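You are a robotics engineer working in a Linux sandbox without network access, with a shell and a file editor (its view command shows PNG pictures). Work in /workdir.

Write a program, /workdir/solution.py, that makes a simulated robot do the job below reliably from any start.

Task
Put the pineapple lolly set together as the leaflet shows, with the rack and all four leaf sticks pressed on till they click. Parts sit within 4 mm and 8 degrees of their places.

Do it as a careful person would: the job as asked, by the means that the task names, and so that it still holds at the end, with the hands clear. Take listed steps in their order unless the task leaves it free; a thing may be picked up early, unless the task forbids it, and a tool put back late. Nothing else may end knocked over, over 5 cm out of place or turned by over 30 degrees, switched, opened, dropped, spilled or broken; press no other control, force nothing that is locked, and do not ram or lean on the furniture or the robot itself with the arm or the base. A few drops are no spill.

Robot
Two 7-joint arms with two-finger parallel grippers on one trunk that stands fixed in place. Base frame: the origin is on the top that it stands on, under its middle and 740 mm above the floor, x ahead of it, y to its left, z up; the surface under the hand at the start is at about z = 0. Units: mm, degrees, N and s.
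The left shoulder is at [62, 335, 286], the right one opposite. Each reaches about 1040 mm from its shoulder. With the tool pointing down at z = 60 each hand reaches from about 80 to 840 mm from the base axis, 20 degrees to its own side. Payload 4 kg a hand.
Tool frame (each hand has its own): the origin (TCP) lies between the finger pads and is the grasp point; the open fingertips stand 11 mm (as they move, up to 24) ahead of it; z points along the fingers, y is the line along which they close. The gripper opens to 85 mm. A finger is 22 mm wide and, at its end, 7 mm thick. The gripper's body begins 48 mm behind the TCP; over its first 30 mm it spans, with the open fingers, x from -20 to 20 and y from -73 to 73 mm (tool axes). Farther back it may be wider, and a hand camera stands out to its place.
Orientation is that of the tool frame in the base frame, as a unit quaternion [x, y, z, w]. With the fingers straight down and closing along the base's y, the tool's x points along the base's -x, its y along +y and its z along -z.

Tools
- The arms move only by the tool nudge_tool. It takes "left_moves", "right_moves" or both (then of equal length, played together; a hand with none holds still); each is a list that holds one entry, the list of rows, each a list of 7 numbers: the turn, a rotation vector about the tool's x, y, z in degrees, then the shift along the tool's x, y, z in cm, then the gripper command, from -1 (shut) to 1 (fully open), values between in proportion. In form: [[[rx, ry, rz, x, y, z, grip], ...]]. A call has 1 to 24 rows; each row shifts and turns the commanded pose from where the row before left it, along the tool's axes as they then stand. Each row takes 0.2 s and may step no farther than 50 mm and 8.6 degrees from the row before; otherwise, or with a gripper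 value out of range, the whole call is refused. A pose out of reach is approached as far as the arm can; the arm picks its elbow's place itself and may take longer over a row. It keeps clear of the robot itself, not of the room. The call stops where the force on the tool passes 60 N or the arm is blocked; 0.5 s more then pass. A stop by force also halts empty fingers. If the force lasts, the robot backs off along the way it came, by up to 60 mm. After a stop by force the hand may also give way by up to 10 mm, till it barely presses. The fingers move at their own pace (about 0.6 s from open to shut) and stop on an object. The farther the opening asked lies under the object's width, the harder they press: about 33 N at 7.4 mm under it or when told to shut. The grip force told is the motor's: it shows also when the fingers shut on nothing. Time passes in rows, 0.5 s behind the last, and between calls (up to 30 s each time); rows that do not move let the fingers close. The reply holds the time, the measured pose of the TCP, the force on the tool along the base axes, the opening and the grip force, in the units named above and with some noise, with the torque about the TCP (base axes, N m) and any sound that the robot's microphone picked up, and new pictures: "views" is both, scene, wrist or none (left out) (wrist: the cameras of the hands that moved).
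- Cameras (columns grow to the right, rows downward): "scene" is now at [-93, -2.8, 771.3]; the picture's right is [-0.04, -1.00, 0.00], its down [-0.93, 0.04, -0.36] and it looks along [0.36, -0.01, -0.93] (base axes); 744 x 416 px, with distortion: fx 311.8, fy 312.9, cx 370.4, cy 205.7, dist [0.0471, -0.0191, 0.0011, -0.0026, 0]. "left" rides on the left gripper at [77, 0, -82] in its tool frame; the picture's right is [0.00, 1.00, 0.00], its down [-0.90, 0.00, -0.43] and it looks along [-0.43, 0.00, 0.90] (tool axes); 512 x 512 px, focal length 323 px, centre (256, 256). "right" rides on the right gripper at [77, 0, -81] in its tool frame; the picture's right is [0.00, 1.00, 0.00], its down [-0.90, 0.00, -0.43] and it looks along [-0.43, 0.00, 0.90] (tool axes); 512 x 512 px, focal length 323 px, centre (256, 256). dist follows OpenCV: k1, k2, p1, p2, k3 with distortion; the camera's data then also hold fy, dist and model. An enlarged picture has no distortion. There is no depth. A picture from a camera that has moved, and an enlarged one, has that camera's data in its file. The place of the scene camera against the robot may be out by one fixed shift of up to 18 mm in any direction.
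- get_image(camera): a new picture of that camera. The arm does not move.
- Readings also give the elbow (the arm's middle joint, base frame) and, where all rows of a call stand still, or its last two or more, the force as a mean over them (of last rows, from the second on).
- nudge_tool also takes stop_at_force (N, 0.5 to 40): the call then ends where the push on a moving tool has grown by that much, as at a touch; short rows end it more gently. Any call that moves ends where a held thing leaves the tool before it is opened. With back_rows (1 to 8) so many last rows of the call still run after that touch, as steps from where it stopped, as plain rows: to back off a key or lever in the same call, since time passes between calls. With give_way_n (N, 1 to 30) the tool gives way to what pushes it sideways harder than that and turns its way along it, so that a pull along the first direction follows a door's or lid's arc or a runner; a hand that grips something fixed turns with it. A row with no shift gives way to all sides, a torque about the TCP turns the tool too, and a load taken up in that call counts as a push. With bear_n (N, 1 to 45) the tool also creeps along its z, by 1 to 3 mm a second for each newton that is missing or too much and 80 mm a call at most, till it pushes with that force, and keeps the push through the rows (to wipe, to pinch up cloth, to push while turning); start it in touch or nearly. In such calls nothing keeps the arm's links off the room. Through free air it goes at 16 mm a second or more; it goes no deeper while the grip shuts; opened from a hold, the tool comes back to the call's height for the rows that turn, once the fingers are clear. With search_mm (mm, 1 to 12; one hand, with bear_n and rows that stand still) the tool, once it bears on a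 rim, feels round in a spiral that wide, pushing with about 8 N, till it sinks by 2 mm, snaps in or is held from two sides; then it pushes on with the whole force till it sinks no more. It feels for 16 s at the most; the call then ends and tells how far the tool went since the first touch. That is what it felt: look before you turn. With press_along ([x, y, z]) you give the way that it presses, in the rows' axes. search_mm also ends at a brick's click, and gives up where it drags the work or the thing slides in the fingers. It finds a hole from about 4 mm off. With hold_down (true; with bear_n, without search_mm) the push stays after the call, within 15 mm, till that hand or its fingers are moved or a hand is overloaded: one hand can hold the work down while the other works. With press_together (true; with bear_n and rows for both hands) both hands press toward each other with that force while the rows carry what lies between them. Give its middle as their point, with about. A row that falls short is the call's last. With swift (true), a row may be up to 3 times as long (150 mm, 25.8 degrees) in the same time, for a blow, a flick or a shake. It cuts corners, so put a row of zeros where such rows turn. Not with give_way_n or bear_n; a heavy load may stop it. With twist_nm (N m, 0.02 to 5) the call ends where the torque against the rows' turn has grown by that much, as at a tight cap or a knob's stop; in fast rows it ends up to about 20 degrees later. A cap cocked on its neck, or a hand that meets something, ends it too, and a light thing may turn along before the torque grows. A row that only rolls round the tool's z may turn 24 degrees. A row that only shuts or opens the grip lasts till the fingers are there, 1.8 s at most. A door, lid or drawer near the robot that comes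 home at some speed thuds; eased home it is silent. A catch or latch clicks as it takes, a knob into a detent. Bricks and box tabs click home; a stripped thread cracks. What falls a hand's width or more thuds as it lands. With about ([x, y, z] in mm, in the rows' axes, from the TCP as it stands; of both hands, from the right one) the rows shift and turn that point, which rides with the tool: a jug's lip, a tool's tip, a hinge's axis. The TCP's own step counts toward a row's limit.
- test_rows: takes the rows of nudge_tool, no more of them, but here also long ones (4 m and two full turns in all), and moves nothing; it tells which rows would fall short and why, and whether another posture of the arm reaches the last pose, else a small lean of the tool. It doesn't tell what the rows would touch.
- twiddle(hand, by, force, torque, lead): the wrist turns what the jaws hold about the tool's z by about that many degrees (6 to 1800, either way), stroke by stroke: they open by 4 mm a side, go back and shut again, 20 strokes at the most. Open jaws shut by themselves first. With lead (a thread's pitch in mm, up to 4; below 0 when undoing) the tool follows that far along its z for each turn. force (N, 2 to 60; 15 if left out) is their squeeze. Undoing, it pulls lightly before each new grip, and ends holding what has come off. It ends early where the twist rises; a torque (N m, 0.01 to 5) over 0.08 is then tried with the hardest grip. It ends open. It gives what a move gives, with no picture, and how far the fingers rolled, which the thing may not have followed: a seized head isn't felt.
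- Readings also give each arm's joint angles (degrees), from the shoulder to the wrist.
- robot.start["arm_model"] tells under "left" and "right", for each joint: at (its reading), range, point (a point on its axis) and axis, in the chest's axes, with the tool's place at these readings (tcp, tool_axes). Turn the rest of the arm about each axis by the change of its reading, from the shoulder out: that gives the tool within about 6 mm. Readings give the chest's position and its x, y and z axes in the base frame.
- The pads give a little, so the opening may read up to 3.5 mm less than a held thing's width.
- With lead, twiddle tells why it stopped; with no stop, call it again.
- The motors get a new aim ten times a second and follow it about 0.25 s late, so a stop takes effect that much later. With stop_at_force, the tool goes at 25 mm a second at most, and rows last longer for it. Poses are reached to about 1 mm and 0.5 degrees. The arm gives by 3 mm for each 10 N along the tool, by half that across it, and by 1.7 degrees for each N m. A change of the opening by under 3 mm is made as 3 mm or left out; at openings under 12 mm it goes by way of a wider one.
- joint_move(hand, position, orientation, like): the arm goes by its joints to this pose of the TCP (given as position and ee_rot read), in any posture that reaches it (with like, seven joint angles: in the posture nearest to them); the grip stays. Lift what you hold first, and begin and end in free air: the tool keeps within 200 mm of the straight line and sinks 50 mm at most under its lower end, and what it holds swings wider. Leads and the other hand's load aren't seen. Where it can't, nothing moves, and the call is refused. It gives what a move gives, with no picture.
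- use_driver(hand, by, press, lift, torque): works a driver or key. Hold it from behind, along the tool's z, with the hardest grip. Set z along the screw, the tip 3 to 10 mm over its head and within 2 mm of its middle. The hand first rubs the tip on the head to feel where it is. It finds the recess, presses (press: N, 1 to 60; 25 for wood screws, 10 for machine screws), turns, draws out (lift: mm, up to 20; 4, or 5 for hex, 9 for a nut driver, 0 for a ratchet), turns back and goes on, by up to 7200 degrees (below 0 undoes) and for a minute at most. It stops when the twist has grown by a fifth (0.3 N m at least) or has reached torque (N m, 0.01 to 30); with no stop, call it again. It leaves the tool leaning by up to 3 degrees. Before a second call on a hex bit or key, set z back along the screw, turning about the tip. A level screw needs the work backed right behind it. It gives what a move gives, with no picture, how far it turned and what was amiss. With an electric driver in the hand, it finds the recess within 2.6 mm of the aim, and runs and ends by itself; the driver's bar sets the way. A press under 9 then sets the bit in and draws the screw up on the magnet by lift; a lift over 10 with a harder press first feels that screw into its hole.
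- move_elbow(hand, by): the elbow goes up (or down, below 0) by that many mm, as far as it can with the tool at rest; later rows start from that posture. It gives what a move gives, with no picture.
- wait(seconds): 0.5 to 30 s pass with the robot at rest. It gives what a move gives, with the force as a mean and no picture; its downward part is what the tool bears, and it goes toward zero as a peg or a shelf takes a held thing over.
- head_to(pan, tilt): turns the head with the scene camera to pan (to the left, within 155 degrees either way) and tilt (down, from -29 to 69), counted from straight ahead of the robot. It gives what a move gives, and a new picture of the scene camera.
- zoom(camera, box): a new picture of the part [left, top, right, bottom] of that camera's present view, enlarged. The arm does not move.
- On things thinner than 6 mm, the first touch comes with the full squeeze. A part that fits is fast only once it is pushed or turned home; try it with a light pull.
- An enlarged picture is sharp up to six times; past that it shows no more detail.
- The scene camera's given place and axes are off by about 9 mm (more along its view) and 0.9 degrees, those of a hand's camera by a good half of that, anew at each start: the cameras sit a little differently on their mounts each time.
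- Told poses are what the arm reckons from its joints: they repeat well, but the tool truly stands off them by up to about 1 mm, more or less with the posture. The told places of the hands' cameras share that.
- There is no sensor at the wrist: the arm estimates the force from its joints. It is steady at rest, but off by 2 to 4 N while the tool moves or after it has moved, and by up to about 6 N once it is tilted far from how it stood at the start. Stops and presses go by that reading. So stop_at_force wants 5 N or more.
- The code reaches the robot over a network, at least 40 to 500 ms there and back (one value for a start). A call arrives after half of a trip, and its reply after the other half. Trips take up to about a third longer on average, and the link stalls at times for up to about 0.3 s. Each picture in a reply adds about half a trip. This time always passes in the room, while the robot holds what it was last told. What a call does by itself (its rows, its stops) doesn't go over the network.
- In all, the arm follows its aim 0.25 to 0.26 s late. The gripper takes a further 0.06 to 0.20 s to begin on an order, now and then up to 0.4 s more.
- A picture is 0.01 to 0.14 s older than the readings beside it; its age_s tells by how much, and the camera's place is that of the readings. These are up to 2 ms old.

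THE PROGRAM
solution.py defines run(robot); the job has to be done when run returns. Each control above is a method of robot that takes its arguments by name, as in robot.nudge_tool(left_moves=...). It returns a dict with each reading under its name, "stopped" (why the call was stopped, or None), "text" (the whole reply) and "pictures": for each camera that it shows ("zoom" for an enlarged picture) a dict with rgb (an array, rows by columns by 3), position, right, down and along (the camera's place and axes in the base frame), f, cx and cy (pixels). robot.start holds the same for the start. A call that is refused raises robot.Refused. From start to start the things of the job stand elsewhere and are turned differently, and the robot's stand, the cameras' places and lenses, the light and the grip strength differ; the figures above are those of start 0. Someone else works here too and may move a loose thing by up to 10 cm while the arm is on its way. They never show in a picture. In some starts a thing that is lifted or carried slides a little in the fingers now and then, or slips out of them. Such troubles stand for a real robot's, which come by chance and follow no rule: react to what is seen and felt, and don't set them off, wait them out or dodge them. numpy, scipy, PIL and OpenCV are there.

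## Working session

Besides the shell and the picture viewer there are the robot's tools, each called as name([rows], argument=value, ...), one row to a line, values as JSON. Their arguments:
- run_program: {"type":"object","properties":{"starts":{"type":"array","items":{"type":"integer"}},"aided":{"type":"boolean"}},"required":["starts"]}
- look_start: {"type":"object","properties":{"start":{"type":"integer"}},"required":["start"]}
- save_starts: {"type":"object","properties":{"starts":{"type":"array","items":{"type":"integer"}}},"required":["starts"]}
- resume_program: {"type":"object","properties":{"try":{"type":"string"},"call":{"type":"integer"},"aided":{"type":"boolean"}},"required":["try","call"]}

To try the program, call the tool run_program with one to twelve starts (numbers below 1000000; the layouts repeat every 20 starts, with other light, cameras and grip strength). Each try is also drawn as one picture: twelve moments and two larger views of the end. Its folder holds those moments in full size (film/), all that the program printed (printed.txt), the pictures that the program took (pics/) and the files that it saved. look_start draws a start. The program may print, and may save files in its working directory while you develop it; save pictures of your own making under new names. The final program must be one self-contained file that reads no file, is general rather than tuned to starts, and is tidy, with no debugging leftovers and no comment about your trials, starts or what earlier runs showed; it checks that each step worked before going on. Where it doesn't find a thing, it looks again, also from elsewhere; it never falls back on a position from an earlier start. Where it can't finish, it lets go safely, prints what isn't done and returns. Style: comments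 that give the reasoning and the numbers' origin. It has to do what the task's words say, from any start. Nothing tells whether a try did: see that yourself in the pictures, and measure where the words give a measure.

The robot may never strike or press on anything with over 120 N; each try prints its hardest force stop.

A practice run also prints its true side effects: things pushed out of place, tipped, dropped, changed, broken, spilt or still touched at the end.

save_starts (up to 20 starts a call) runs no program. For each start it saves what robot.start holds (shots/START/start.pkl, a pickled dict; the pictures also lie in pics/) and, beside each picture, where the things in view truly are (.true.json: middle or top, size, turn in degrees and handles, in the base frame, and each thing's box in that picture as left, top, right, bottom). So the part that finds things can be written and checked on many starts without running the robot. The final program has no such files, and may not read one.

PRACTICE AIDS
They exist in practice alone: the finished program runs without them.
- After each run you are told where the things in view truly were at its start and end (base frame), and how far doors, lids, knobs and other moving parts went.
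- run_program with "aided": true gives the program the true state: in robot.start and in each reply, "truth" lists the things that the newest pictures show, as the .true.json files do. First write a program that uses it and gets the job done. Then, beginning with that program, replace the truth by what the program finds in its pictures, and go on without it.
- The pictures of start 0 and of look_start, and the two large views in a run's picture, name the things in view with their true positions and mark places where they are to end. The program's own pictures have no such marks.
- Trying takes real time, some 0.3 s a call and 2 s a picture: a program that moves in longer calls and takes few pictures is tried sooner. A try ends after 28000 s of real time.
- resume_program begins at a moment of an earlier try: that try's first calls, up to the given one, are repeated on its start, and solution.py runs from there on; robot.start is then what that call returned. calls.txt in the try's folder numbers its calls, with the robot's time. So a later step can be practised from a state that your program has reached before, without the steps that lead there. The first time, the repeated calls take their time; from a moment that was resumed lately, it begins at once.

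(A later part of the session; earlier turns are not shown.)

```bash
cd /workdir && cat src/b_vision.py
```

```text
# ---------------------------------------------------------------- seeing

class Picture:
    """A picture without distortion. `mount` (six numbers) corrects the camera's told pose.

    `fingers` are clouds of points, each a convex piece of the gripper, that may hide things.
    """

    def __init__(self, data, mount=np.zeros(6), fingers=()):
        axes = Rotation.from_matrix(np.column_stack([data['right'], data['down'], data['along']])).as_matrix()
        self.told = frame(data['position'], axes)
        self.pose = stepped(self.told, mount)
        self.f = data['f']
        self.centre = np.array([data['cx'], data['cy']]) - 0.5  # array indices count from the first pixel's middle
        rgb = data['rgb'].astype(np.float32)
        red, green, blue = cv2.split(rgb)
        self.size = np.array(red.shape[::-1])
        self.fingers = [cv2.convexHull(self.project(points).astype(np.float32)) for points in fingers]
        # How much of each part's own colour a pixel has. As a share of its brightness that is about 0.6 on the parts,
        # in sun or shade, and under 0.25 (yellow, in warm light) or 0.1 on the table and the trays.
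        self.level = {'stand': rgb.mean(2), 'rack': np.minimum(green, blue) - red,
                      'mould': np.minimum(red, green) - blue, 'stick': green - np.maximum(red, blue)}
        self.mask = {kind: (self.level[kind] > share * (rgb.max(2) + 8)).astype(np.float32)
                     for kind, share in (('rack', 0.3), ('mould', 0.4), ('stick', 0.24))}

    @property
    def eye(self):
        return self.pose[:3, 3]

    def project(self, points, camera=None):
        local = carry(inverse(self.pose if camera is None else camera), points)
        return self.centre + self.f * local[..., :2] / np.maximum(local[..., 2:], 1.0)

    def pixel_size(self, points):
        return np.maximum((points - self.eye) @ self.pose[:3, 2], 1.0) / self.f

    def shows(self, pixels, margin=0):
        return ((pixels >= margin) & (pixels <= self.size - 1 - margin)).all(-1)

    def reveals(self, points):
        pixels = self.project(points)
        free = self.shows(pixels, 3)
        for hull in self.fingers:
            free &= np.array([cv2.pointPolygonTest(hull, pixel, False) < 0 for pixel in pixels.tolist()], bool)
        return free

    def at_height(self, pixel, height):
        ray = self.pose[:3, :3] @ np.append((np.asarray(pixel) - self.centre) / self.f, 1.0)
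        return self.eye + ray * (height - self.eye[2]) / ray[2]

    def plan_view(self, image, low, high, height, step):
        """The image laid onto a level plane: rows run along x and columns along y, from `low` to `high`."""
        xs, ys = np.meshgrid(np.arange(low[0], high[0], step), np.arange(low[1], high[1], step), indexing='ij')
        return sample(image, self.project(np.dstack([xs, ys, np.full_like(xs, height)])))


def sample(image, pixels):
    """Values at a two-dimensional array of pixels; NaN outside the picture."""
    return cv2.remap(image, pixels.astype(np.float32), None, cv2.INTER_LINEAR, borderValue=np.nan)


def ring(radius, count, centre=(0, 0, 0), hole=False):
    """Points on a level circle, their tangents, and the directions that lead off the part."""
    out = spokes(count)
    return radius * out + centre, np.cross(Z, out), -out if hole else out


def sharp_arc(eye, radius, count, **where):
    """The part of a top face's round edge whose wall is out of sight; a wall in deep shade blurs the rest."""
    points, tangents, outward = ring(radius, count, **where)
    sharp = ((eye - points) * outward).sum(1) < 0
    return points[sharp], tangents[sharp], outward[sharp]


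def body_points(body, count=48):
    return (body[:, 1, None, None] * spokes(count) + body[:, 0, None, None] * Z).reshape(-1, 3)


def sighted(eye, points):
    """Points as seen from `eye`, on a plane through the origin that faces it."""
    across = np.linalg.svd(eye[None])[2][1:]
    return ((points - eye) @ across.T * (eye @ eye / ((eye - points) @ eye))[:, None]).astype(np.float32)


def silhouette(eye, body, spacing=1.3, beside=()):
    """Evenly spaced points round a convex body as seen from `eye`, with tangents and outward directions.

    Points that overlap the bodies `beside` it are left out: those have the same colour.
    """
    points = body_points(body)
    corners = points[cv2.convexHull(sighted(eye, points), returnPoints=False)[:, 0]]
    corners = np.vstack([corners, corners[:1]])
    run = np.append(0, np.linalg.norm(np.diff(sighted(eye, corners), axis=0), axis=1).cumsum())
    even = np.column_stack([np.interp(np.arange(0, run[-1], spacing), run, values) for values in corners.T])
    free = np.ones(len(even), bool)
    for other in beside:
        hull = cv2.convexHull(sighted(eye, body_points(other)))
        free &= [cv2.pointPolygonTest(hull, point, True) < -0.7 for point in sighted(eye, even).tolist()]
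    return even[free], unit(np.roll(even, -1, 0) - np.roll(even, 1, 0))[free], unit(even - points.mean(0))[free]


def outline(kind, eye, whole):
    """Points, tangents and outward directions of the edges seen from `eye`, all in the part's frame.

    `whole` adds the part's lower end, which a holder or the rack hides when it stands in one.
    """
    if kind == 'stand':
        pieces = [ring(STAND_RADIUS, 160)]
    elif kind == 'rack':
        pieces = [sharp_arc(eye, RACK_RADIUS, 160)] + [sharp_arc(eye, HOLE_RADIUS, 64, centre=hole, hole=True) for hole in HOLES]
    elif kind == 'mould':
        pieces = [silhouette(eye, MOULD_BODY) if whole else sharp_arc(eye, RIM_RADIUS, 90)]
        if eye[2] > 0.25 * np.linalg.norm(eye):
            pieces.append(ring(BORE_RADIUS, 90, hole=True))
    else:
        pieces = [silhouette(eye, CAP_BODY, beside=(CROWN_BODY, STEM_BODY))]
        if whole:
            pieces.append(silhouette(eye, STEM_BODY, 0.8, beside=(CAP_BODY,)))
    return [np.vstack(column) for column in zip(*pieces)]


def find_edges(picture, kind, pose, reach, whole):
    """For each outline point, the nearest steep fall of the part's colour within `reach` mm across the outline.

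    Returns the points that have one (part's frame), those pixels, the directions across, and the count in view.
    """
    local, tangents, outward = outline(kind, carry(inverse(pose), picture.eye), whole)
    in_view = picture.reveals(carry(pose, local))
    local, tangents, outward = local[in_view], tangents[in_view], outward[in_view]
    if len(local) < 10:
        return local[:0], np.zeros((0, 2)), np.zeros((0, 2)), len(local)
    points = carry(pose, local)
    pixels = picture.project(points)
    across = unit(picture.project(carry(pose, local + 0.1 * tangents)) - pixels)[:, ::-1] * [1, -1]
    across *= np.sign(((picture.project(carry(pose, local + 0.1 * outward)) - pixels) * across).sum(1))[:, None]
    span = max(reach / np.median(picture.pixel_size(points)), 2.0)
    offsets = np.arange(-span - 3, span + 3.1, 0.5)
    profile = sample(picture.level[kind], pixels[:, None] + offsets[None, :, None] * across[:, None])
    fall = np.nan_to_num(-2 * gaussian_filter1d(profile, 1.8, axis=1, order=1, mode='nearest'))
    peaks = np.zeros_like(fall)
    peaks[:, 1:-1] = fall[:, 1:-1] * (fall[:, 1:-1] >= fall[:, 2:]) * (fall[:, 1:-1] > fall[:, :-2])
    peaks *= np.clip(1 - 0.6 * (offsets / span) ** 2, 0, 1) * (abs(offsets) <= span)
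    rows, best = np.arange(len(local)), peaks.argmax(1).clip(1, len(offsets) - 2)
    before, peak, after = fall[rows, best - 1], fall[rows, best], fall[rows, best + 1]
    found = offsets[best] + 0.25 * (before - after) / np.minimum(before - 2 * peak + after, -1e-6)
    good = (peaks[rows, best] > 0) & (peak > 2.5)  # grey levels a pixel; grain alone stays under that
    if kind != 'stand':
        good &= sample(picture.mask[kind], (pixels + (found - 2)[:, None] * across)[None])[0] > 0.5
    return local[good], (pixels + found[:, None] * across)[good], across[good], len(local)


def misfit(picture, pose, edges, camera=None):
    """How far the outline lies from the edges found, in pixels."""
    local, pixels, across = edges[:3]
    return ((picture.project(carry(pose, local), camera) - pixels) * across).sum(1)


def fit(pictures, kind, guess, slack, reaches=(5, 3, 1.5, 1), whole=False):
    """The pose near `guess` whose outline matches the pictures, and the share of the outline that they bear out.

    `slack` tells how far the guess may be out, along and about the part's own axes. Edges far from the outline get no
    weight, so fingers and other parts may hide some of it.
    """
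    step, support = np.zeros(6), 0.0
    for reach in reaches:
        pose = stepped(guess, step)
        edges = [find_edges(picture, kind, pose, reach, whole) for picture in pictures]
        if sum(len(each[0]) for each in edges) < 15:
            return pose, 0.0
        scale = np.concatenate([p.pixel_size(carry(pose, e[0])) for p, e in zip(pictures, edges)])

        def errors(trial):
            return scale * np.concatenate([misfit(p, stepped(guess, trial), e) for p, e in zip(pictures, edges)])

        error = errors(step)
        slopes = np.column_stack([(errors(step + 0.01 * axis) - error) / 0.01 for axis in np.eye(6)])
        stiffness = np.diag((0.5 / np.asarray(slack, float)) ** 2)
        change = np.zeros(6)
        for cut in reach * np.array([1.5, 1.0, 0.7, 0.6, 0.6]):
            weights = np.clip(1 - ((error + slopes @ change) / cut) ** 2, 0, 1) ** 2
            weighted = slopes.T * weights
            change = -np.linalg.solve(weighted @ slopes + stiffness, weighted @ error + stiffness @ step)
        step = step + change
        support = (abs(errors(step)) < np.maximum(0.4, 0.7 * scale)).sum() / sum(each[3] for each in edges)
    return stepped(guess, step), support


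STANDING = (10, 10, 2, 0.01, 0.01, 0.01)  # the slack of a round part that stands upright at a known height
RACK_FLAT = (10, 10, 2, 0.01, 0.01, 10)


def round_places(picture, kind, near, reach, height, step=1.5):
    """Places within `reach` of `near` where a part's circle shows at that height, the clearest first."""
    radius = {'stand': STAND_RADIUS, 'rack': RACK_RADIUS, 'mould': (RIM_RADIUS + BORE_RADIUS) / 2, 'stick': CAP_RADIUS}[kind]
    border = int((radius + 8) / step) + 1
    low = np.asarray(near[:2]) - reach - border * step
    view = lambda image: picture.plan_view(image, low, 2 * np.asarray(near[:2]) - low, height, step)
    level, mask = view(picture.level[kind]), view(picture.mask.get(kind, picture.level[kind]))
    count = len(level) - 2 * border

    def around(image, offset):
        row, column = border + np.round(offset[:2] / step).astype(int)
        return image[row:row + count, column:column + count]

    votes = np.zeros((count, count), np.float32)
    for out in spokes(32):
        if kind == 'stand':  # white against the grey table
            votes += around(level, (radius - 4) * out) > 1.15 * around(level, (radius + 4) * out)
        elif kind == 'mould':  # a rim that is brighter than the bore, and mostly than what lies outside
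            rim = np.where(around(mask, radius * out) > 0.5, around(level, radius * out), np.nan)
            votes += 0.6 * (rim > 1.15 * around(level, (radius - 4) * out))
            votes += 0.4 * (rim > 1.3 * around(level, (radius + 4) * out))
        else:
            votes += (around(mask, (radius - 3.5) * out) > 0.5) & (around(mask, (radius + 3.5) * out) < 0.5)
    votes = cv2.GaussianBlur(votes / 32, (0, 0), 1.5 / step)
    peaks = np.argwhere((votes > 0.35) & (votes == cv2.dilate(votes, np.ones((15, 15)))))
    return [low + (border + peak) * step for peak in sorted(peaks, key=lambda peak: -votes[tuple(peak)])[:6]]


def rack_yaw(picture, place, height):
    """The turn, within a quarter, that puts the most of the rack's colour between its holes and the least in them."""
    band = np.vstack([radius * spokes(180)[None] for radius in (36, 46, 56)])
    seen = np.nanmean(np.nan_to_num(sample(picture.mask['rack'], picture.project(carry(upright(place, height), band))), nan=0.4), 0)
    return np.degrees(np.angle((seen * np.exp(4j * np.radians(np.arange(0, 360, 2)))).sum())) / 4


def find_standing(picture, kind, near, reach, height):
    """The poses of the upright parts of one kind within `reach` of a place, the nearest first."""
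    found = []
    for place in round_places(picture, kind, near, reach, height):
        if kind == 'rack':
            pose, support = fit([picture], kind, upright(place, height, rack_yaw(picture, place, height)), RACK_FLAT)
        else:
            pose, support = fit([picture], kind, upright(place, height), STANDING)
        note('standing', kind, pose, support)
        if support > 0.4 and abs(pose[2, 3] - height) < 7:
            found.append(pose)
    return sorted(found, key=lambda pose: np.linalg.norm(pose[:2, 3] - near[:2]))


def peg_edges(picture, pose, eye):
    """The visible edges of the square peg as pairs of pixels, and their lengths. `eye` decides what is visible."""
    corners = np.array([[1, 1, 0], [-1, 1, 0], [-1, -1, 0], [1, -1, 0.0]])
    top = PEG_TOP_HALF * corners + (PEG_TOP - FOOT_TOP) * Z
    neck, root = (PEG_HALF * corners + (height - FOOT_TOP) * Z for height in (PEG_TOP - PEG_CHAMFER, SHOULDER_TOP))
    facing = [(eye - root[i]) @ (corners[i] + corners[i - 1]) > 0 for i in range(4)]
    edges = [pair for i in range(4) for pair in ((top[i], top[i - 1]), (neck[i], neck[i - 1]), (top[i], neck[i]))]
    edges += [(root[i], root[i - 1]) for i in range(4) if facing[i]]
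    edges += [(root[i], neck[i]) for i in range(4) if facing[i] or facing[(i + 1) % 4]]
    return picture.project(carry(pose, edges))


def points_along(ends, shares):
    return ends[:, :1] + np.asarray(shares)[None, :, None] * (ends[:, 1:] - ends[:, :1])


def find_peg(picture, place):
    """The stand's pose from an enlarged picture of its peg, and the share of the peg's edges that bear it out.

    The peg is white on white, so its edges are faint and of either sign: the slope across each is averaged along it.
    A search through all turns, with the slopes capped so that no hard shadow outvotes the rest, precedes the fit.
    """
    size = picture.pixel_size(np.append(place[:2], PEG_TOP))
    bright = np.log(picture.level['stand'] + 5)
    slopes = [cv2.Sobel(cv2.GaussianBlur(bright, (0, 0), 0.2 / size), cv2.CV_32F, *order) / (8 * size)
              for order in ((1, 0), (0, 1))]
    shifts = np.dstack(np.meshgrid(*[np.arange(-2.0, 2.1, 0.2) / size] * 2)).reshape(-1, 1, 2)
    trials = []
    for yaw in np.arange(0, 90, 2.0):
        pose = upright(place, FOOT_TOP, yaw)
        ends = peg_edges(picture, pose, carry(inverse(pose), picture.eye))
        run, along = ends[:, 1] - ends[:, 0], points_along(ends, np.linspace(0.08, 0.92, 12)).reshape(1, -1, 2)
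        dx, dy = (np.nan_to_num(sample(slope, along + shifts)).reshape(len(shifts), -1, 12) for slope in slopes)
        strength = np.tanh(abs(np.median(dx * unit(run)[:, 1:] - dy * unit(run)[:, :1], axis=2)) / 0.08)
        scores = strength @ np.minimum(np.linalg.norm(run, axis=1) * size, 10)
        top = picture.project(np.append(place[:2], PEG_TOP)) + shifts[scores.argmax(), 0]
        trials.append((scores.max(), *picture.at_height(top, PEG_TOP)[:2], yaw))
    found = np.array(max(trials)[1:])
    eye = carry(inverse(upright(found, FOOT_TOP, found[2])), picture.eye)
    edges_at = lambda values: peg_edges(picture, upright(values, FOOT_TOP, values[2]), eye)
    for reach in (0.7, 0.5, 0.3):
        ends = edges_at(found)
        across = np.repeat(unit(ends[:, 1] - ends[:, 0])[:, ::-1] * [1, -1], 2, axis=0)  # each edge in two halves
        halves = points_along(ends, np.linspace(0.12, 0.88, 32)).reshape(-1, 16, 2)
        offsets = np.arange(-reach / size - 3, reach / size + 3, 0.25)
        pixels = halves[:, :, None] + offsets[:, None] * across[:, None, None]
        profile = sample(bright, pixels.reshape(-1, len(offsets), 2)).reshape(-1, 16, len(offsets)).mean(1)
        steep = np.nan_to_num(abs(gaussian_filter1d(profile, 4, order=1, mode='nearest'))) * (abs(offsets) < reach / size)
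        seen = halves.mean(1) + offsets[steep.argmax(1), None] * across
        weights = np.minimum(steep.max(1) / 0.0025, 1)  # full from a slope of 1 % a pixel
        errors = lambda values: size * ((points_along(edges_at(values), (0.304, 0.696)).reshape(-1, 2) - seen) * across).sum(1)
        found = least_squares(lambda values: weights * errors(values), found, loss='cauchy', f_scale=0.08).x
    return upright(found, FOOT_TOP, found[2]), (weights * (abs(errors(found)) < 0.12)).mean()


def fit_mount(views, rack):
    """The wrist camera's mounting error that makes several views of the resting rack agree, and what is left over."""

    def errors(unknown):
        pose = stepped(rack, unknown[6:])
        return np.concatenate([misfit(picture, pose, edges, stepped(picture.told, unknown[:6]))
                               for picture, edges in views])

    # The mount is out by some 5 mm (more along the view) and half a degree; the rack lies level at a known height.
    slack = np.array([5, 5, 8, 0.5, 0.5, 0.5, 50, 50, 0.5, 0.1, 0.1, 10])
    result = least_squares(lambda unknown: np.append(errors(unknown) / 5, unknown / slack / 5), np.zeros(12),
                           loss='soft_l1', f_scale=0.2)
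    return result.x[:6], stepped(rack, result.x[6:]), np.percentile(abs(errors(result.x)), 80)


def find_leaflet(picture):
    """The leaflet's frame: the middle of its foot, which is the one long edge between dark table and bright paper."""
    low, step, best = np.array([300.0, -500.0]), 3.0, (0.0, None)
    view = np.nan_to_num(picture.plan_view(picture.level['stand'], low, (640, 560), 0.0, step))
    rise = np.clip(np.log(np.roll(view, -2, 0) + 5) - np.log(np.roll(view, 2, 0) + 5), -0.25, 0.25)[:-2]
    for yaw in range(-8, 9):
        line = np.zeros((31, int(2 * LEAFLET_HALF / step) + 1), np.float32)
        columns = np.arange(line.shape[1])
        line[np.round(15 - (columns - columns.mean()) * np.tan(np.radians(yaw))).astype(int), columns] = 1
        score = cv2.filter2D(rise, -1, line, borderType=cv2.BORDER_CONSTANT)[2:]
        peak = np.unravel_index(score.argmax(), score.shape)
        if score[peak] > best[0]:
            best = score[peak], upright(low + (np.array(peak) + [2, 0]) * step, 0.0, yaw)
    return best[1]


def colour_patches(picture, kind, leaflet, hidden=()):
    """Pixels of each patch of a part's colour on the table, without the leaflet's drawings and the `hidden` shapes."""
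    sheet = [[x, y * (LEAFLET_HALF + 15), z] for x, z in ((2, 3), (LEAFLET_DEPTH, LEAFLET_TOP)) for y in (-1, 1)]
    mask = cv2.morphologyEx(picture.mask[kind].astype(np.uint8), cv2.MORPH_CLOSE, np.ones((3, 3)))
    for shape in [carry(leaflet, sheet), *hidden]:
        cv2.fillConvexPoly(mask, cv2.convexHull(picture.project(shape).clip(-9999, 9999).astype(np.int32)), 0)
    mask = cv2.morphologyEx(mask, cv2.MORPH_OPEN, np.ones((3, 3)))
    count, labels, stats, middles = cv2.connectedComponentsWithStats(mask)
    patches = []
    for label in range(1, count):
        place = picture.at_height(middles[label], 30.0)
        area = stats[label, cv2.CC_STAT_AREA] * picture.pixel_size(place) ** 2
        # The smallest view of a part, a stick from the side, has about 1300 mm2. The table ends 650 to either side.
        if area > 400 and -50 < place[0] < 680 and abs(place[1]) < 680:
            patches.append(np.argwhere(labels == label)[:, ::-1].astype(float))
    return patches
```

```bash
cd /workdir && cat src/c_arm.py
```

```text
# ---------------------------------------------------------------- the arms

def fingertip(opening):
    """How far the tips stand ahead of the TCP: 11 when open and 24 when shut, on an arc."""
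    return 24 - 13 * (opening / 85) ** 2.4


def hand_pieces(opening):
    """Points throughout each of the fingers, their links, the gripper, the wrist and the camera (tool frame)."""
    half, pieces = opening / 2, []
    for box in [(-11, 11, half, half + 8, -20, fingertip(opening)), (-11, 11, half + 5, half + 14, -20, 0),
                (-18, 18, half + 3, half + 30, -48, -22), (-20, 20, 0, max(half + 31, 63), -78, -48),
                (-42, 42, 0, 42, -330, -80), (50, 95, 0, 47, -110, -72)]:
        axes = [np.linspace(low, high, int(np.ceil((high - low) / 14)) + 1) for low, high in np.reshape(box, (3, 2))]
        points = np.stack(np.meshgrid(*axes), -1).reshape(-1, 3)
        pieces += [points, points * [1, -1, 1]]
    return pieces


def hand_shape(opening):
    return np.vstack(hand_pieces(opening))


class Chain:
    """One arm's kinematics. The two arms mirror each other, and read alike in mirrored postures."""

    def __init__(self, start, side):
        model, chest = start['arm_model'][side], frame(start['chest position'], np.array(start['chest axes']).T)
        self.sign = 1 if side == 'left' else -1
        self.at, self.limits = np.array(model['at']), np.array(model['range'])
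        self.points, self.axes = carry(chest, model['point']), unit(np.array(model['axis']) @ chest[:3, :3].T)
        self.tool = chest @ frame(model['tcp'], Rotation.from_matrix(np.array(model['tool_axes']).T).as_matrix())
        self.shoulder = self.points[1]

    def forward(self, joints):
        """The tool's pose, and how it changes with each joint (turns weighed as over a lever of 200 mm)."""
        turns = Rotation.from_rotvec(self.axes * (joints - self.at)[:, None], degrees=True).as_matrix()
        moved, points, axes = np.eye(4), [], []
        for matrix, point, axis in zip(turns, self.points, self.axes):
            points.append(carry(moved, point))
            axes.append(moved[:3, :3] @ axis)
            moved = moved @ frame(point - matrix @ point, matrix)
        pose, axes = moved @ self.tool, np.array(axes)
        return pose, np.radians(np.vstack([np.cross(axes, pose[:3, 3] - points).T, 200 * axes.T]))

    def heading(self, point):
        return bearing(np.asarray(point[:2]) - self.shoulder[:2])

    def solve(self, pose, swivel):
        """The joints for a pose with the elbow up and the third joint at `swivel` (below 0: elbow outward)."""
        heading = self.heading(pose[:3, 3] - WRIST_TO_TCP * pose[:3, 2])
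        joints = np.array([-self.sign * heading, 25, swivel, 110, 0, 50, 180 - self.sign * (yaw_of(pose) - heading) % 360])
        free = [0, 1, 3, 4, 5, 6]
        for _ in range(25):
            reached, slopes = self.forward(joints)
            error = np.append(pose[:3, 3] - reached[:3, 3], 200 * np.radians(turn_of(pose[:3, :3] @ reached[:3, :3].T)))
            if np.linalg.norm(error) < 0.5:
                return wrapped(joints)
            slopes = slopes[:, free]
            change = np.linalg.solve(slopes.T @ slopes + 0.01 * np.eye(6), slopes.T @ error)
            joints[free] += change * min(1, 20 / abs(change).max())
        return None

    def posture(self, pose):
        """Joints for the pose with room to spare, the elbow as upright as may be (a wall is near); or None.

        The last joint ends just where the camera faces the shoulder, and swinging the elbow out eases it.
        """
        # With the elbow at its ends the wrist is 243 and 735 from the shoulder.
        if not 252 < np.linalg.norm(pose[:3, 3] - WRIST_TO_TCP * pose[:3, 2] - self.shoulder) < 700:
            return None
        spare = np.array([10, 10, 10, 2.5, 15, 8, 14])
        for swivel in (-5, -15, -25, -35):
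            joints = self.solve(pose, swivel)
            if joints is not None and joints[6] > -60 and joints[5] > 8 and (abs(joints - self.limits.mean(1)) < np.ptp(self.limits, axis=1) / 2 - spare).all():
                return joints
        return None

    def route(self, start, goal, depth=2):
        """Postures to pass through, so that the tool keeps near its straight line while the joints run evenly."""
        middle = (start + goal) / 2
        wanted = (self.forward(start)[0][:3, 3] + self.forward(goal)[0][:3, 3]) / 2
        off = wanted - self.forward(middle)[0][:3, 3]
        if depth == 0 or (abs(off[2]) < 22 and np.linalg.norm(off) < 60):
            return [goal]
        for _ in range(4):
            reached, slopes = self.forward(middle)
            middle = middle + np.linalg.pinv(slopes[:5]) @ np.append(wanted - reached[:3, 3], [0, 0])
            middle = middle.clip(self.limits[:, 0] + 3, self.limits[:, 1] - 3)
        return self.route(start, middle, depth - 1) + self.route(middle, goal, depth - 1)


class Hand:
    """One arm with its gripper and camera."""

    def __init__(self, robot, side):
        self.robot, self.side = robot, side
        self.chain = Chain(robot.start, side)
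        self.reply = robot.start
        self.aim = self.pose  # rows count from the commanded pose, which the measured one misses by half a millimetre
        self.opening = self.width
        self.mount = None
        self.parked = False
        self.kind = self.held = None  # what it holds, and that part's pose in the tool frame

    @property
    def pose(self):
        return frame(self.reply[self.side + '_position'], Rotation.from_quat(self.reply[self.side + '_ee_rot']).as_matrix())

    @property
    def width(self):
        return self.reply[self.side + '_width']

    def look(self, at=None, span=None):
        """A picture; enlarged to `span` mm around the point `at` if that is given."""
        mount = np.zeros(6) if self.mount is None else self.mount
        picture = Picture(self.robot.get_image(camera=self.side)['pictures'][self.side], mount)
        return picture if at is None else self.closer(picture, at, span)

    def closer(self, picture, at, span):
        half = int(np.clip(span / 2 / picture.pixel_size(at), 43, 250))  # 43: six times, past which nothing is gained
        left, top = (int(value) for value in np.clip(picture.project(at) - half, 0, picture.size - 2 * half))
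        reply = self.robot.zoom(camera=self.side, box=[left, top, left + 2 * half, top + 2 * half])
        return Picture(reply['pictures']['zoom'], self.mount)

    def play(self, rows, **options):
        grip = float(np.clip(self.opening / 42.5 - 1, -1, 1))
        self.parked = False
        try:
            self.reply = self.robot.nudge_tool(**{self.side + '_moves': [[[*map(float, row), grip] for row in rows]]}, **options)
        except self.robot.Refused as refusal:
            raise Trouble(f'the {self.side} arm refused a move: {refusal}') from None
        note_reply(self)

    def heard_click(self):
        return any(line.startswith('heard') and ('snap' in line or 'click' in line) for line in self.reply['text'].splitlines())

    def feel(self):
        """Bear down and feel round for the way in. Returns whether it clicked."""
        self.play([np.zeros(6)] * 2, bear_n=10, search_mm=4, press_along=(-Z @ self.pose[:3, :3]).tolist())
        self.aim = self.pose
        return self.heard_click()

    def advance(self, goal, step=30.0, force=None):
        """Go straight toward a pose, by `step` mm a row. Returns why it stopped short (or None) and if it clicked."""
        clicked = False
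        while True:
            start = self.aim
            way, spin = goal[:3, 3] - start[:3, 3], turn_of(start[:3, :3].T @ goal[:3, :3])
            count = max(1, int(np.ceil(max(np.linalg.norm(way) / step, np.linalg.norm(spin) / 8))))
            now = min(count, 24)
            rows = [[*spin / count, *(start[:3, :3] @ turn(spin, i / count)).T @ way / count / 10] for i in range(now)]
            self.play(rows, **({'stop_at_force': force} if force else {}))
            clicked |= self.heard_click()
            self.aim = frame(start[:3, 3] + way * now / count, start[:3, :3] @ turn(spin, now / count))
            if self.reply['stopped']:
                self.aim = self.pose
            if self.reply['stopped'] or now == count:
                return self.reply['stopped'], clicked

    def move(self, goal, step=30.0, within=3.0):
        """Go to a pose through free air, and make sure of being there."""
        for _ in range(3):
            stopped, _ = self.advance(goal, step)
            if stopped:
                raise Trouble(f'the {self.side} arm was {stopped}')
            distance, angle = apart(self.pose, goal)
            if distance < within and angle < 2:
                return
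            self.play([np.zeros(6)])  # the arm may still have been on its way
            self.aim = self.pose
        raise Trouble(f'the {self.side} arm fell short by {distance:.0f} mm')

    def rise(self, height=TRAVEL_HEIGHT, step=30.0):
        if self.pose[2, 3] < height - 3:
            self.move(shifted(self.aim, (height - self.aim[2, 3]) * Z), step, within=6)

    def swing(self, goal):
        """Go by the joints to a pose high above the table, which also puts the elbow where it was planned."""
        joints = self.chain.posture(goal)
        if joints is None:
            raise Trouble(f'the {self.side} arm has no posture for {goal[:3, 3].round()}')
        for like in self.chain.route(np.array(self.reply[self.side + '_joint angles']), joints):
            pose = goal if like is joints else self.chain.forward(like)[0]
            self.parked = False
            try:
                self.reply = self.robot.joint_move(hand=self.side, position=pose[:3, 3].tolist(), like=like.tolist(),
                                                   orientation=Rotation.from_matrix(pose[:3, :3]).as_quat().tolist())
            except self.robot.Refused as refusal:
                raise Trouble(f'the {self.side} arm refused a move: {refusal}') from None
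            note_reply(self)
            self.aim = self.pose if self.reply['stopped'] else pose
            if self.reply['stopped']:
                raise Trouble(f'the {self.side} arm was {self.reply["stopped"]}')

    def grip(self, opening):
        self.opening = opening
        self.play([np.zeros(6)])
```

```bash
cd /workdir && cat src/d_job.py
```

```text
# ---------------------------------------------------------------- the job

OPEN = {'rack': 50.0, 'mould': 60.0, 'stick': 48.0}  # the jaws as they come down round a part
LEANS = {'rack': (0, 10, 20, 28), 'mould': (0, 15, 25, 33, 40), 'stick': (-20, -28, -12, 0, 10, 20, 28)}
HOVER = {'rack': PEG_TOP - SHOULDER_TOP + 9, 'mould': MOULD_LENGTH + 9, 'stick': STEM_LENGTH + 7}  # over its seat, still clear


def grasp(kind, part, lean):
    """The tool's pose that takes a part: jaws along the part's y axis, leaning about it."""
    tip = fingertip(GRIP_WIDTH[kind]) * np.cos(np.radians(lean)) + 11 * abs(np.sin(np.radians(lean)))
    # The tips stop 2 short of the rack's disc or the cap's dome, and 20 below a mould's rim, which is 11 over the rack.
    height = tip + {'rack': 2.0, 'mould': -20.0, 'stick': CAP_DOME + 1.5}[kind]
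    return part @ frame(height * Z, pointing_down(0, lean))


def view_pose(point, axes, distance, row=0.0):
    """The tool's pose with these axes that has `point` at that distance from the camera, `row` degrees above its axis."""
    pitch = np.radians(CAMERA_PITCH - row)
    return frame(point - axes @ (CAMERA + distance * np.array([-np.sin(pitch), 0, np.cos(pitch)])), axes)


class Job:
    def __init__(self, robot):
        self.robot = robot
        self.hands = {side: Hand(robot, side) for side in ('left', 'right')}
        self.stand = self.leaflet = None
        self.head_shift = np.zeros(3)  # what the head camera's places need to agree with the wrist camera's
        self.loose = {'rack': [], 'mould': [], 'stick': []}
        self.holders = []
        self.rack_on = False
        self.slots = [None] * 4  # what each hole has got: None, 'mould' or 'stick'

    # ---- room to move

    def slot_place(self, slot):
        return carry(self.stand, HOLES[slot])[:2]

    def obstacles(self, but=None):
        """Everything on the table as upright cylinders (x, y, radius, top), except what stands at `but`."""
        things = [(*self.stand[:2, 3], STAND_RADIUS, SEATED['rack'] if self.rack_on else FOOT_TOP)]
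        things += [(*place, HOLDER_RADIUS, HOLDER_TOP) for place in self.holders]
        parts = [(kind, place, WAITING[kind]) for kind, places in self.loose.items() for place in places]
        parts += [(kind, self.slot_place(slot), SEATED[kind]) for slot, kind in enumerate(self.slots) if kind]
        parts.append(('hub', self.stand[:2, 3], PEG_TOP))
        for kind, place, height in parts:
            if but is None or np.linalg.norm(place - but[:2]) > 15:
                shapes = {'rack': [(RACK_RADIUS, 0), (HUB_RADIUS, HUB_HEIGHT)], 'mould': [(RIM_RADIUS, 0)],
                          'stick': [(CAP_RADIUS, CAP_DOME), (CROWN_RADIUS, CROWN_HEIGHT)], 'hub': [(HUB_RADIUS, 0)]}[kind]
                things += [(*place, radius, height + top) for radius, top in shapes]
        # The robot's own mast and the columns that carry its shoulders.
        things += [(0, 0, 60, 900)] + [(*hand.chain.points[0, :2], 50, 330) for hand in self.hands.values()]
        return np.array(things)

    def clearance(self, points, but=None):
        things = self.obstacles(but)
        beside = np.linalg.norm(points[:, None, :2] - things[:, :2], axis=2) - things[:, 2]
        gap = np.maximum(beside, points[:, 2:] - things[:, 3]).min()
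        local = carry(inverse(self.leaflet), points)
        sheet = np.maximum.reduce([local @ unit(np.array([-LEAFLET_TOP, 0, LEAFLET_DEPTH])) - 10,
                                   abs(local[:, 1]) - LEAFLET_HALF - 15])
        return min(gap, sheet.min())

    def yaws(self, hand, place):
        """Tool yaws at a place, the easiest for the wrist first."""
        return [hand.chain.heading(place) + hand.chain.sign * off for off in (45, 60, 30, 75, 90, 18, 105, 120, 135, 150, 165)]

    def hands_for(self, place):
        return sorted(self.hands.values(), key=lambda hand: -hand.chain.sign * (place[1] - self.stand[1, 3]))

    def other(self, hand):
        return self.hands['right' if hand.side == 'left' else 'left']

    def park(self, hand):
        """Out of the other hand's way and the head's view. The right hand stays near its shoulder's line: a wall is close."""
        if hand.parked:
            return
        middle = 0.0 if self.stand is None else self.stand[1, 3]
        side = max(middle + 390, 400) if hand.side == 'left' else np.clip(middle - 380, -400, -325)
        hand.rise()
        hand.swing(frame([360, side, PARK_HEIGHT], pointing_down(hand.chain.heading([360, side]) + 45 * hand.chain.sign)))
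        hand.parked = True

    # ---- finding things

    def survey(self):
        """With the arms aside, find the stand, the leaflet and the loose parts with the head camera."""
        for hand in sorted(self.hands.values(), key=lambda hand: hand.pose[2, 3]):
            self.park(hand)
        data = self.robot.head_to(pan=8, tilt=63)['pictures']['scene']
        wide = Picture(data)
        middle = wide.project(np.array([290.0, 50.0, 30.0]))
        half = wide.size * 0.29  # some 1200 by 650 of the table, which is nearly all of it
        box = [int(value) for value in (*(middle - half).clip(0), *np.minimum(middle + half, wide.size))]
        picture = Picture(self.robot.zoom(camera='scene', box=box)['pictures']['zoom'])
        picture.pose = shifted(picture.pose, self.head_shift)
        self.leaflet = find_leaflet(picture)
        kind = 'rack' if self.rack_on else 'stand'
        places = round_places(picture, kind, np.array([290.0, 50.0]), 330, SEATED.get(kind, FOOT_TOP), step=2.5)
        if places and (self.stand is None or np.linalg.norm(places[0] - self.stand[:2, 3]) > 20):
            self.stand = upright(places[0], FOOT_TOP, 0 if self.stand is None else yaw_of(self.stand))
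        if self.stand is None:
            raise Trouble('the stand is not in sight')
        for kind in self.loose:
            height = WAITING[kind] + {'rack': 0, 'mould': -30, 'stick': 8}[kind]
            places = [picture.at_height(patch.mean(0), height)[:2] for patch in colour_patches(picture, kind, self.leaflet)]
            self.loose[kind] = [place for place in places if np.linalg.norm(place - self.stand[:2, 3]) > STAND_RADIUS + 5]
        self.holders = self.holders or list(self.loose['stick'])
        note('survey', self.stand, self.leaflet, self.loose)

    def go_to_see(self, hand, point, distance, row=12.0, lean=0.0, yaws=None):
        """Bring the camera over a point, with the hand above everything on the table."""
        for extra in (0, 40, 80):
            for yaw in yaws or self.yaws(hand, point):
                pose = view_pose(point, pointing_down(yaw, lean), distance + extra, row)
                pose[2, 3] = max(pose[2, 3], TALLEST + 40)
                if self.clearance(carry(pose, hand_shape(85))) > 15 and hand.chain.posture(pose) is not None:
                    self.park(self.other(hand))
                    hand.rise(min(pose[2, 3], TRAVEL_HEIGHT))
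                    hand.swing(pose)
                    return True
        return False

    def calibrate(self, hand, place, height):
        """Find how the wrist camera sits on its mount, from views of the rack with the hand turned, raised and leant."""
        views, rack = [], None
        for off, distance, row, lean in ((35, 240, 8, 0), (35, 310, 8, 0), (100, 250, 12, 0), (165, 260, 8, 0), (45, 250, 12, 22)):
            yaws = [hand.chain.heading(place) + hand.chain.sign * (off + more) for more in (0, 20, -20, 40)]
            if not self.go_to_see(hand, np.append(place, height), distance, row, lean, yaws):
                continue
            picture = hand.look()
            places = round_places(picture, 'rack', place, 50 if views else 130, height)
            if not places:
                raise Trouble('the rack is not where it was seen')
            guess = upright(places[0], height, rack_yaw(picture, places[0], height))
            if views:
                guess = upright(places[0], height, yaw_of(rack) + wrapped(yaw_of(guess) - yaw_of(rack), 90))
            pose, support = fit([picture], 'rack', guess, (10, 10, 15, 2, 2, 10), reaches=(8, 6, 4, 2, 1))
            note('calibrate', pose, support)
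            if support > 0.4:
                views.append((picture, find_edges(picture, 'rack', pose, 1.0, False)))
                rack = upright(pose[:2, 3], height, yaw_of(pose))
                place = rack[:2, 3]
        if len(views) < 4:
            raise Trouble('too few clear views of the rack')
        mount, rack, left_over = fit_mount(views, rack)
        note('mount', hand.side, mount, rack, left_over)
        if left_over > 1.2:  # pixels
            raise Trouble('the rack did not keep still between the views')
        hand.mount = mount
        return rack

    def see_stand(self, hand, picture, reach):
        """Bring the bare stand's pose up to date: the foot tells where it is, and the peg how it is turned."""
        for place in [self.stand[:2, 3], *round_places(picture, 'stand', self.stand[:2, 3], reach, FOOT_TOP)]:
            foot, support = fit([picture], 'stand', upright(place, FOOT_TOP), STANDING)
            if support < 0.3:
                continue
            pose, support = find_peg(hand.closer(picture, np.append(foot[:2, 3], 57), 50), foot[:2, 3])
            note('peg', pose, support)
            if support > 0.55:
                self.stand = pose
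                return
        raise Trouble('the stand and its peg are not to be made out')

    def measure_stand(self, hand):
        if not self.go_to_see(hand, np.append(self.stand[:2, 3], 50), 215, 6):
            raise Trouble('the stand is out of reach')
        self.see_stand(hand, hand.look(), 120)

    # ---- taking a part

    def seat(self, kind, slot):
        return np.append(self.stand[:2, 3] if kind == 'rack' else self.slot_place(slot), SEATED[kind])

    def look_pose(self, kind, held, target):
        """Where the hand waits with its part above the other things, and its camera sees the seat past that part."""
        pose = shifted(target @ inverse(held), (self.carry_height(kind) - target[2, 3]) * Z)
        # The held part fills the picture from its lower end down; what is to be seen lies some degrees above that.
        point, radius, beyond = {'rack': (np.append(self.stand[:2, 3], PEG_TOP), RACK_RADIUS, 6),
                                 'mould': (np.append(self.stand[:2, 3], SEATED['rack']), MOULD_BODY[-1, 1], 13),
                                 'stick': (target[:3, 3], 0, 9)}[kind]
        end = carry(held, -BELOW[kind] * Z) + radius * X - CAMERA
        row = min(CAMERA_PITCH + np.degrees(np.arctan2(end[0], end[2])) + beyond, 31)
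        near, far = (view_pose(point, pose[:3, :3], distance, row)[:3, 3] for distance in (0, 1))
        return frame(near + (far - near) * (pose[2, 3] - near[2]) / (far - near)[2], pose[:3, :3])

    def carry_height(self, kind):
        """The height of a part's origin that takes its lower end over what stands on the table."""
        return BELOW[kind] + (TALLEST if 'stick' in self.slots else WAITING['stick'] + CROWN_HEIGHT) + 15

    def plan_place(self, hand, kind, held, slot):
        """The part's pose in its seat, turned so that the arm reaches it and the fingers find room; or None."""
        seat, shape = self.seat(kind, slot), hand_shape(GRIP_WIDTH[kind] + 12)
        yaws = self.yaws(hand, seat)
        if kind == 'rack':
            twist = yaw_of(inverse(held))
            yaws = [yaw - twist + wrapped(yaw_of(self.stand) - yaw + twist, 90) for yaw in yaws]
        for room in (5, 1):
            for yaw in yaws:
                target = frame(seat, turn(Z, yaw))
                poses = [target @ inverse(held), self.look_pose(kind, held, target)]
                load = carry(poses[1] @ held, {'rack': RACK_RADIUS}.get(kind, CAP_RADIUS) * spokes(12) - BELOW[kind] * Z)
                if (self.clearance(carry(poses[0], shape), but=seat) > room
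                        and self.clearance(np.vstack([carry(poses[1], shape), load])) > room
                        and all(hand.chain.posture(pose) is not None for pose in poses)):
                    return target
        return None

    def plan_grasp(self, kind, part, slot):
        """The hand, the part's frame and the lean for taking it: the least lean that reaches both it and its seat."""
        shape = hand_shape(OPEN[kind])
        for room in (10, 3):
            for hand in self.hands_for(part[:2, 3]):
                for lean in LEANS[kind]:
                    for yaw in self.yaws(hand, part[:2, 3]):
                        pose = grasp(kind, frame(part[:3, 3], turn(Z, yaw)), lean)
                        if (self.clearance(carry(pose, shape), but=part[:2, 3]) > room
                                and hand.chain.posture(pose) is not None
                                and hand.chain.posture(shifted(pose, 100 * Z)) is not None):
                            held = inverse(pose) @ (part if kind == 'rack' else frame(part[:3, 3], turn(Z, yaw)))
                            if self.plan_place(hand, kind, held, slot) is not None:
                                return hand, yaw, lean
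                            if kind != 'rack':
                                break
        raise Trouble(f'no hand can take the {kind} at {part[:2, 3].round()}')

    def see_standing(self, hand, kind, near, reach):
        found = find_standing(hand.look(), kind, near, reach, WAITING[kind])
        found = [pose for pose in found if np.linalg.norm(pose[:2, 3] - self.stand[:2, 3]) > STAND_RADIUS]
        if not found:
            raise Trouble(f'the {kind} is not where it was seen')
        return found[0]

    def take(self, kind, index, slot):
        """Pick up a loose part. Returns the hand that has it."""
        part = upright(self.loose[kind][index], WAITING[kind])
        plan = None
        for _ in range(4):
            # A first look from high up: the head's places are out by up to 30, and the part may have been moved.
            hand, yaw, lean = self.plan_grasp(kind, part, slot)
            above = grasp(kind, upright(part[:2, 3], WAITING[kind], yaw), lean)
            above[2, 3] = max(above[2, 3] + 80, TALLEST + 40)
            if plan and plan[0] is hand and apart(plan[1], above)[0] < 40 and apart(plan[1], above)[1] < 30:
                break
            self.park(self.other(hand))
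            hand.rise(above[2, 3])
            hand.swing(above)
            plan = hand, above
            part = self.see_standing(hand, kind, part[:2, 3], 120)
            self.loose[kind][index] = part[:2, 3]
        hand.opening = OPEN[kind]
        for _ in range(3):
            # The last look, with the tips just over the part.
            pose = grasp(kind, frame(part[:3, 3], turn(Z, yaw)), lean)
            hand.move(shifted(pose, (ABOVE[kind] + 32 - (pose[2, 3] - part[2, 3])) * Z))
            earlier, part = part, self.see_standing(hand, kind, part[:2, 3], 25)
            if apart(earlier, part)[0] < 3:
                break
        taken = frame(part[:3, 3], turn(Z, yaw))
        pose = grasp(kind, taken, lean)
        stopped, _ = hand.advance(pose, 5, force=7)
        if stopped and hand.pose[2, 3] > pose[2, 3] + 3:
            raise Trouble(f'the fingers met something on their way down to the {kind}')
        hand.grip(0)
        self.check_hold(hand, kind)
        del self.loose[kind][index]
        hand.kind, hand.held = kind, inverse(hand.pose) @ (part if kind == 'rack' else taken)
        return hand

    def check_hold(self, hand, kind):
        if abs(hand.width - GRIP_WIDTH[kind]) > 7:
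            raise Trouble(f'the {kind} is not in the fingers (they read {hand.width:.0f} mm)')

    def see_held(self, hand, picture):
        """How the part sits in the fingers now. It can slide along the pads and swivel between them."""
        kind, best = hand.kind, (0.0, None)
        self.check_hold(hand, kind)
        for slide, swivel in ((0, 0), (-6, 0), (-12, 0), (0, -12), (0, 12), (-8, -20), (-8, 20)):
            guess = stepped(hand.pose @ hand.held, [0, 0, slide, 0, swivel, 0])
            slack = (6, 6, 6, 8, 8, 8) if kind == 'rack' else (4, 1.5, 6, 1, 6, 0.01)
            pose, support = fit([picture], kind, guess, slack, reaches=(6, 4, 2.5, 1.5, 1), whole=True)
            note('held', kind, inverse(hand.pose @ hand.held) @ pose, pose, support)
            if support > best[0] + 0.03:
                best = support, pose
            if best[0] > 0.45:
                break
        if best[0] < 0.2:
            raise Trouble(f'the {kind} is not to be made out in the fingers')
        hand.held = inverse(hand.pose) @ best[1]

    # ---- putting it in

    def see_set(self, picture, reach=110):
        """Bring the stand's pose up to date from the rack on it."""
        pose, support = fit([picture], 'rack', shifted(self.stand, (SEATED['rack'] - FOOT_TOP) * Z), RACK_FLAT)
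        note('set', pose, support)
        if support < 0.5 or apart(upright(pose[:2, 3], FOOT_TOP), self.stand)[0] > 4:
            pose = (find_standing(picture, 'rack', self.stand[:2, 3], reach, SEATED['rack']) or [pose if support > 0.2 else None])[0]
        if pose is None:
            raise Trouble('the set is not where it was')
        self.stand = upright(pose[:2, 3], FOOT_TOP, yaw_of(self.stand) + wrapped(yaw_of(pose) - yaw_of(self.stand), 90))

    def see_seat(self, hand, slot, picture, target):
        """The part's pose in its seat, brought up to date from this picture."""
        if hand.kind == 'rack':
            self.see_stand(hand, picture, 110)
            return upright(self.stand[:2, 3], SEATED['rack'], yaw_of(target) + wrapped(yaw_of(self.stand) - yaw_of(target), 90))
        self.see_set(picture)
        place = self.slot_place(slot)
        if hand.kind == 'stick':  # the mould has a millimetre of play in its hole
            mould, support = fit([picture], 'mould', upright(place, SEATED['mould']), STANDING, reaches=(3, 1.5, 1))
            note('standing', 'mould', mould, support)
            if support < 0.25:
                raise Trouble('the mould for the stick is not open to view')
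            place = mould[:2, 3]
        return frame(np.append(place, SEATED[hand.kind]), target[:3, :3])

    def line_up(self, hand, slot):
        """Bring the held part just over its seat. Returns the part's pose once it is home."""
        kind = hand.kind
        hand.move(shifted(hand.aim, max(self.carry_height(kind) - (hand.pose @ hand.held)[2, 3], 0) * Z), step=20)
        target = self.plan_place(hand, kind, hand.held, slot)
        if target is None:
            raise Trouble(f'the {hand.side} hand does not reach the seat of the {kind}')
        self.park(self.other(hand))
        hand.move(self.look_pose(kind, hand.held, target))
        picture = hand.look()
        self.see_held(hand, picture)
        target = self.see_seat(hand, slot, picture, target)
        hand.move(shifted(target, (self.carry_height(kind) - target[2, 3]) * Z) @ inverse(hand.held))
        for _ in range(4):
            hand.move(shifted(target, HOVER[kind] * Z) @ inverse(hand.held), step=20)
            picture = hand.look()
            self.see_held(hand, picture)
            if kind == 'rack':  # the peg is hidden now, but the foot shows through the holes
                foot, support = fit([picture], 'stand', self.stand, STANDING, reaches=(3, 1.5, 1))
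                note('seat', foot, support)
                if support < 0.12:
                    raise Trouble('the stand is not where it was')
                target[:2, 3] = foot[:2, 3]
            else:
                target = self.see_seat(hand, slot, picture, target)
            distance, angle = apart(hand.pose @ hand.held, shifted(target, HOVER[kind] * Z))
            note('hover', distance, angle)
            if distance > 12 and np.linalg.norm((hand.pose @ hand.held - target)[:2, 3]) > 12:
                break
            if distance < 3 and angle < 3:
                return target
        raise Trouble(f'the {kind} does not stay in line with its seat')

    def put(self, hand, slot):
        kind, target = hand.kind, self.line_up(hand, slot)
        home = target @ inverse(hand.held)
        short = lambda: hand.pose[2, 3] - home[2, 3]
        stopped, clicked = hand.advance(shifted(home, 6 * Z), 4, force=6)
        self.check_hold(hand, kind)
        if kind == 'mould':
            if not stopped:
                hand.advance(shifted(home, -10 * Z), 1.5, force=5)
            note('left', short())
            if short() > 15:
                raise Trouble('the mould did not go down into its hole')
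        else:
            if not stopped:
                _, clicked = hand.advance(shifted(home, -12 * Z), 1, force=10)
            if not clicked:
                self.check_hold(hand, kind)
                clicked = hand.feel()
            for force in (16, 24, 34):
                if clicked or short() > 12:
                    break
                self.check_hold(hand, kind)
                _, clicked = hand.advance(shifted(hand.aim, -20 * Z), 1, force=force)
            note('left', short(), clicked)
            if not clicked:
                raise Trouble(f'the {kind} did not click')
        self.let_go(hand)
        if kind == 'rack':
            self.rack_on = True
        else:
            self.slots[slot] = kind
        hand.rise()

    def let_go(self, hand):
        hand.grip(GRIP_WIDTH[hand.kind] + 13)
        hand.kind = None

    # ---- the whole

    def next_part(self):
        """The kind and the slot that come next in the leaflet, which works from one side to the other; or None."""
        if not self.rack_on:
            return 'rack', None
        for kind, before in (('mould', None), ('stick', 'mould')):
            free = [slot for slot in range(4) if self.slots[slot] == before]
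            if free:
                return kind, max(free, key=lambda slot: self.slot_place(slot)[1])
        return None

    def step(self, kind, slot):
        left, right = self.hands['left'], self.hands['right']
        for hand in self.hands.values():
            if hand.kind:
                return self.put(hand, slot)
        if not self.loose[kind]:
            raise Trouble(f'no loose {kind} is in sight')
        if left.mount is None:
            rough = self.loose['rack'][0]
            self.loose['rack'][0] = self.calibrate(left, rough, WAITING['rack'])[:2, 3]
            self.head_shift[:2] = self.loose['rack'][0] - rough
            self.leaflet, self.stand = shifted(self.leaflet, self.head_shift), shifted(self.stand, self.head_shift)
            self.holders = [place + self.head_shift[:2] for place in self.holders]
            for other in ('mould', 'stick'):
                self.loose[other] = [place + self.head_shift[:2] for place in self.loose[other]]
        if kind == 'rack':
            self.measure_stand(left)
        elif right.mount is None:
            self.calibrate(right, self.stand[:2, 3], SEATED['rack'])
        places = self.loose[kind]
        self.put(self.take(kind, max(range(len(places)), key=lambda i: places[i][1]), slot), slot)

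    def recover(self):
        for hand in self.hands.values():
            hand.play([np.zeros(6)])
            hand.aim = hand.pose
            if hand.kind and abs(hand.width - GRIP_WIDTH[hand.kind]) > 7:
                note('done', 'DROPPED')
                hand.look()
                raise SystemExit
            if not hand.kind:
                hand.grip(max(hand.width + 10, 40))
            hand.rise()
        self.survey()

    def run(self):
        self.survey()
        troubles = 0
        while self.next_part() and troubles < 4:
            try:
                self.step(*self.next_part())
            except Trouble as trouble:
                note('trouble', trouble)
                troubles += 1
                self.recover()
        for hand in self.hands.values():
            self.park(hand)
        note('done', self.rack_on, self.slots)


def run(robot):
    Job(robot).run()
```

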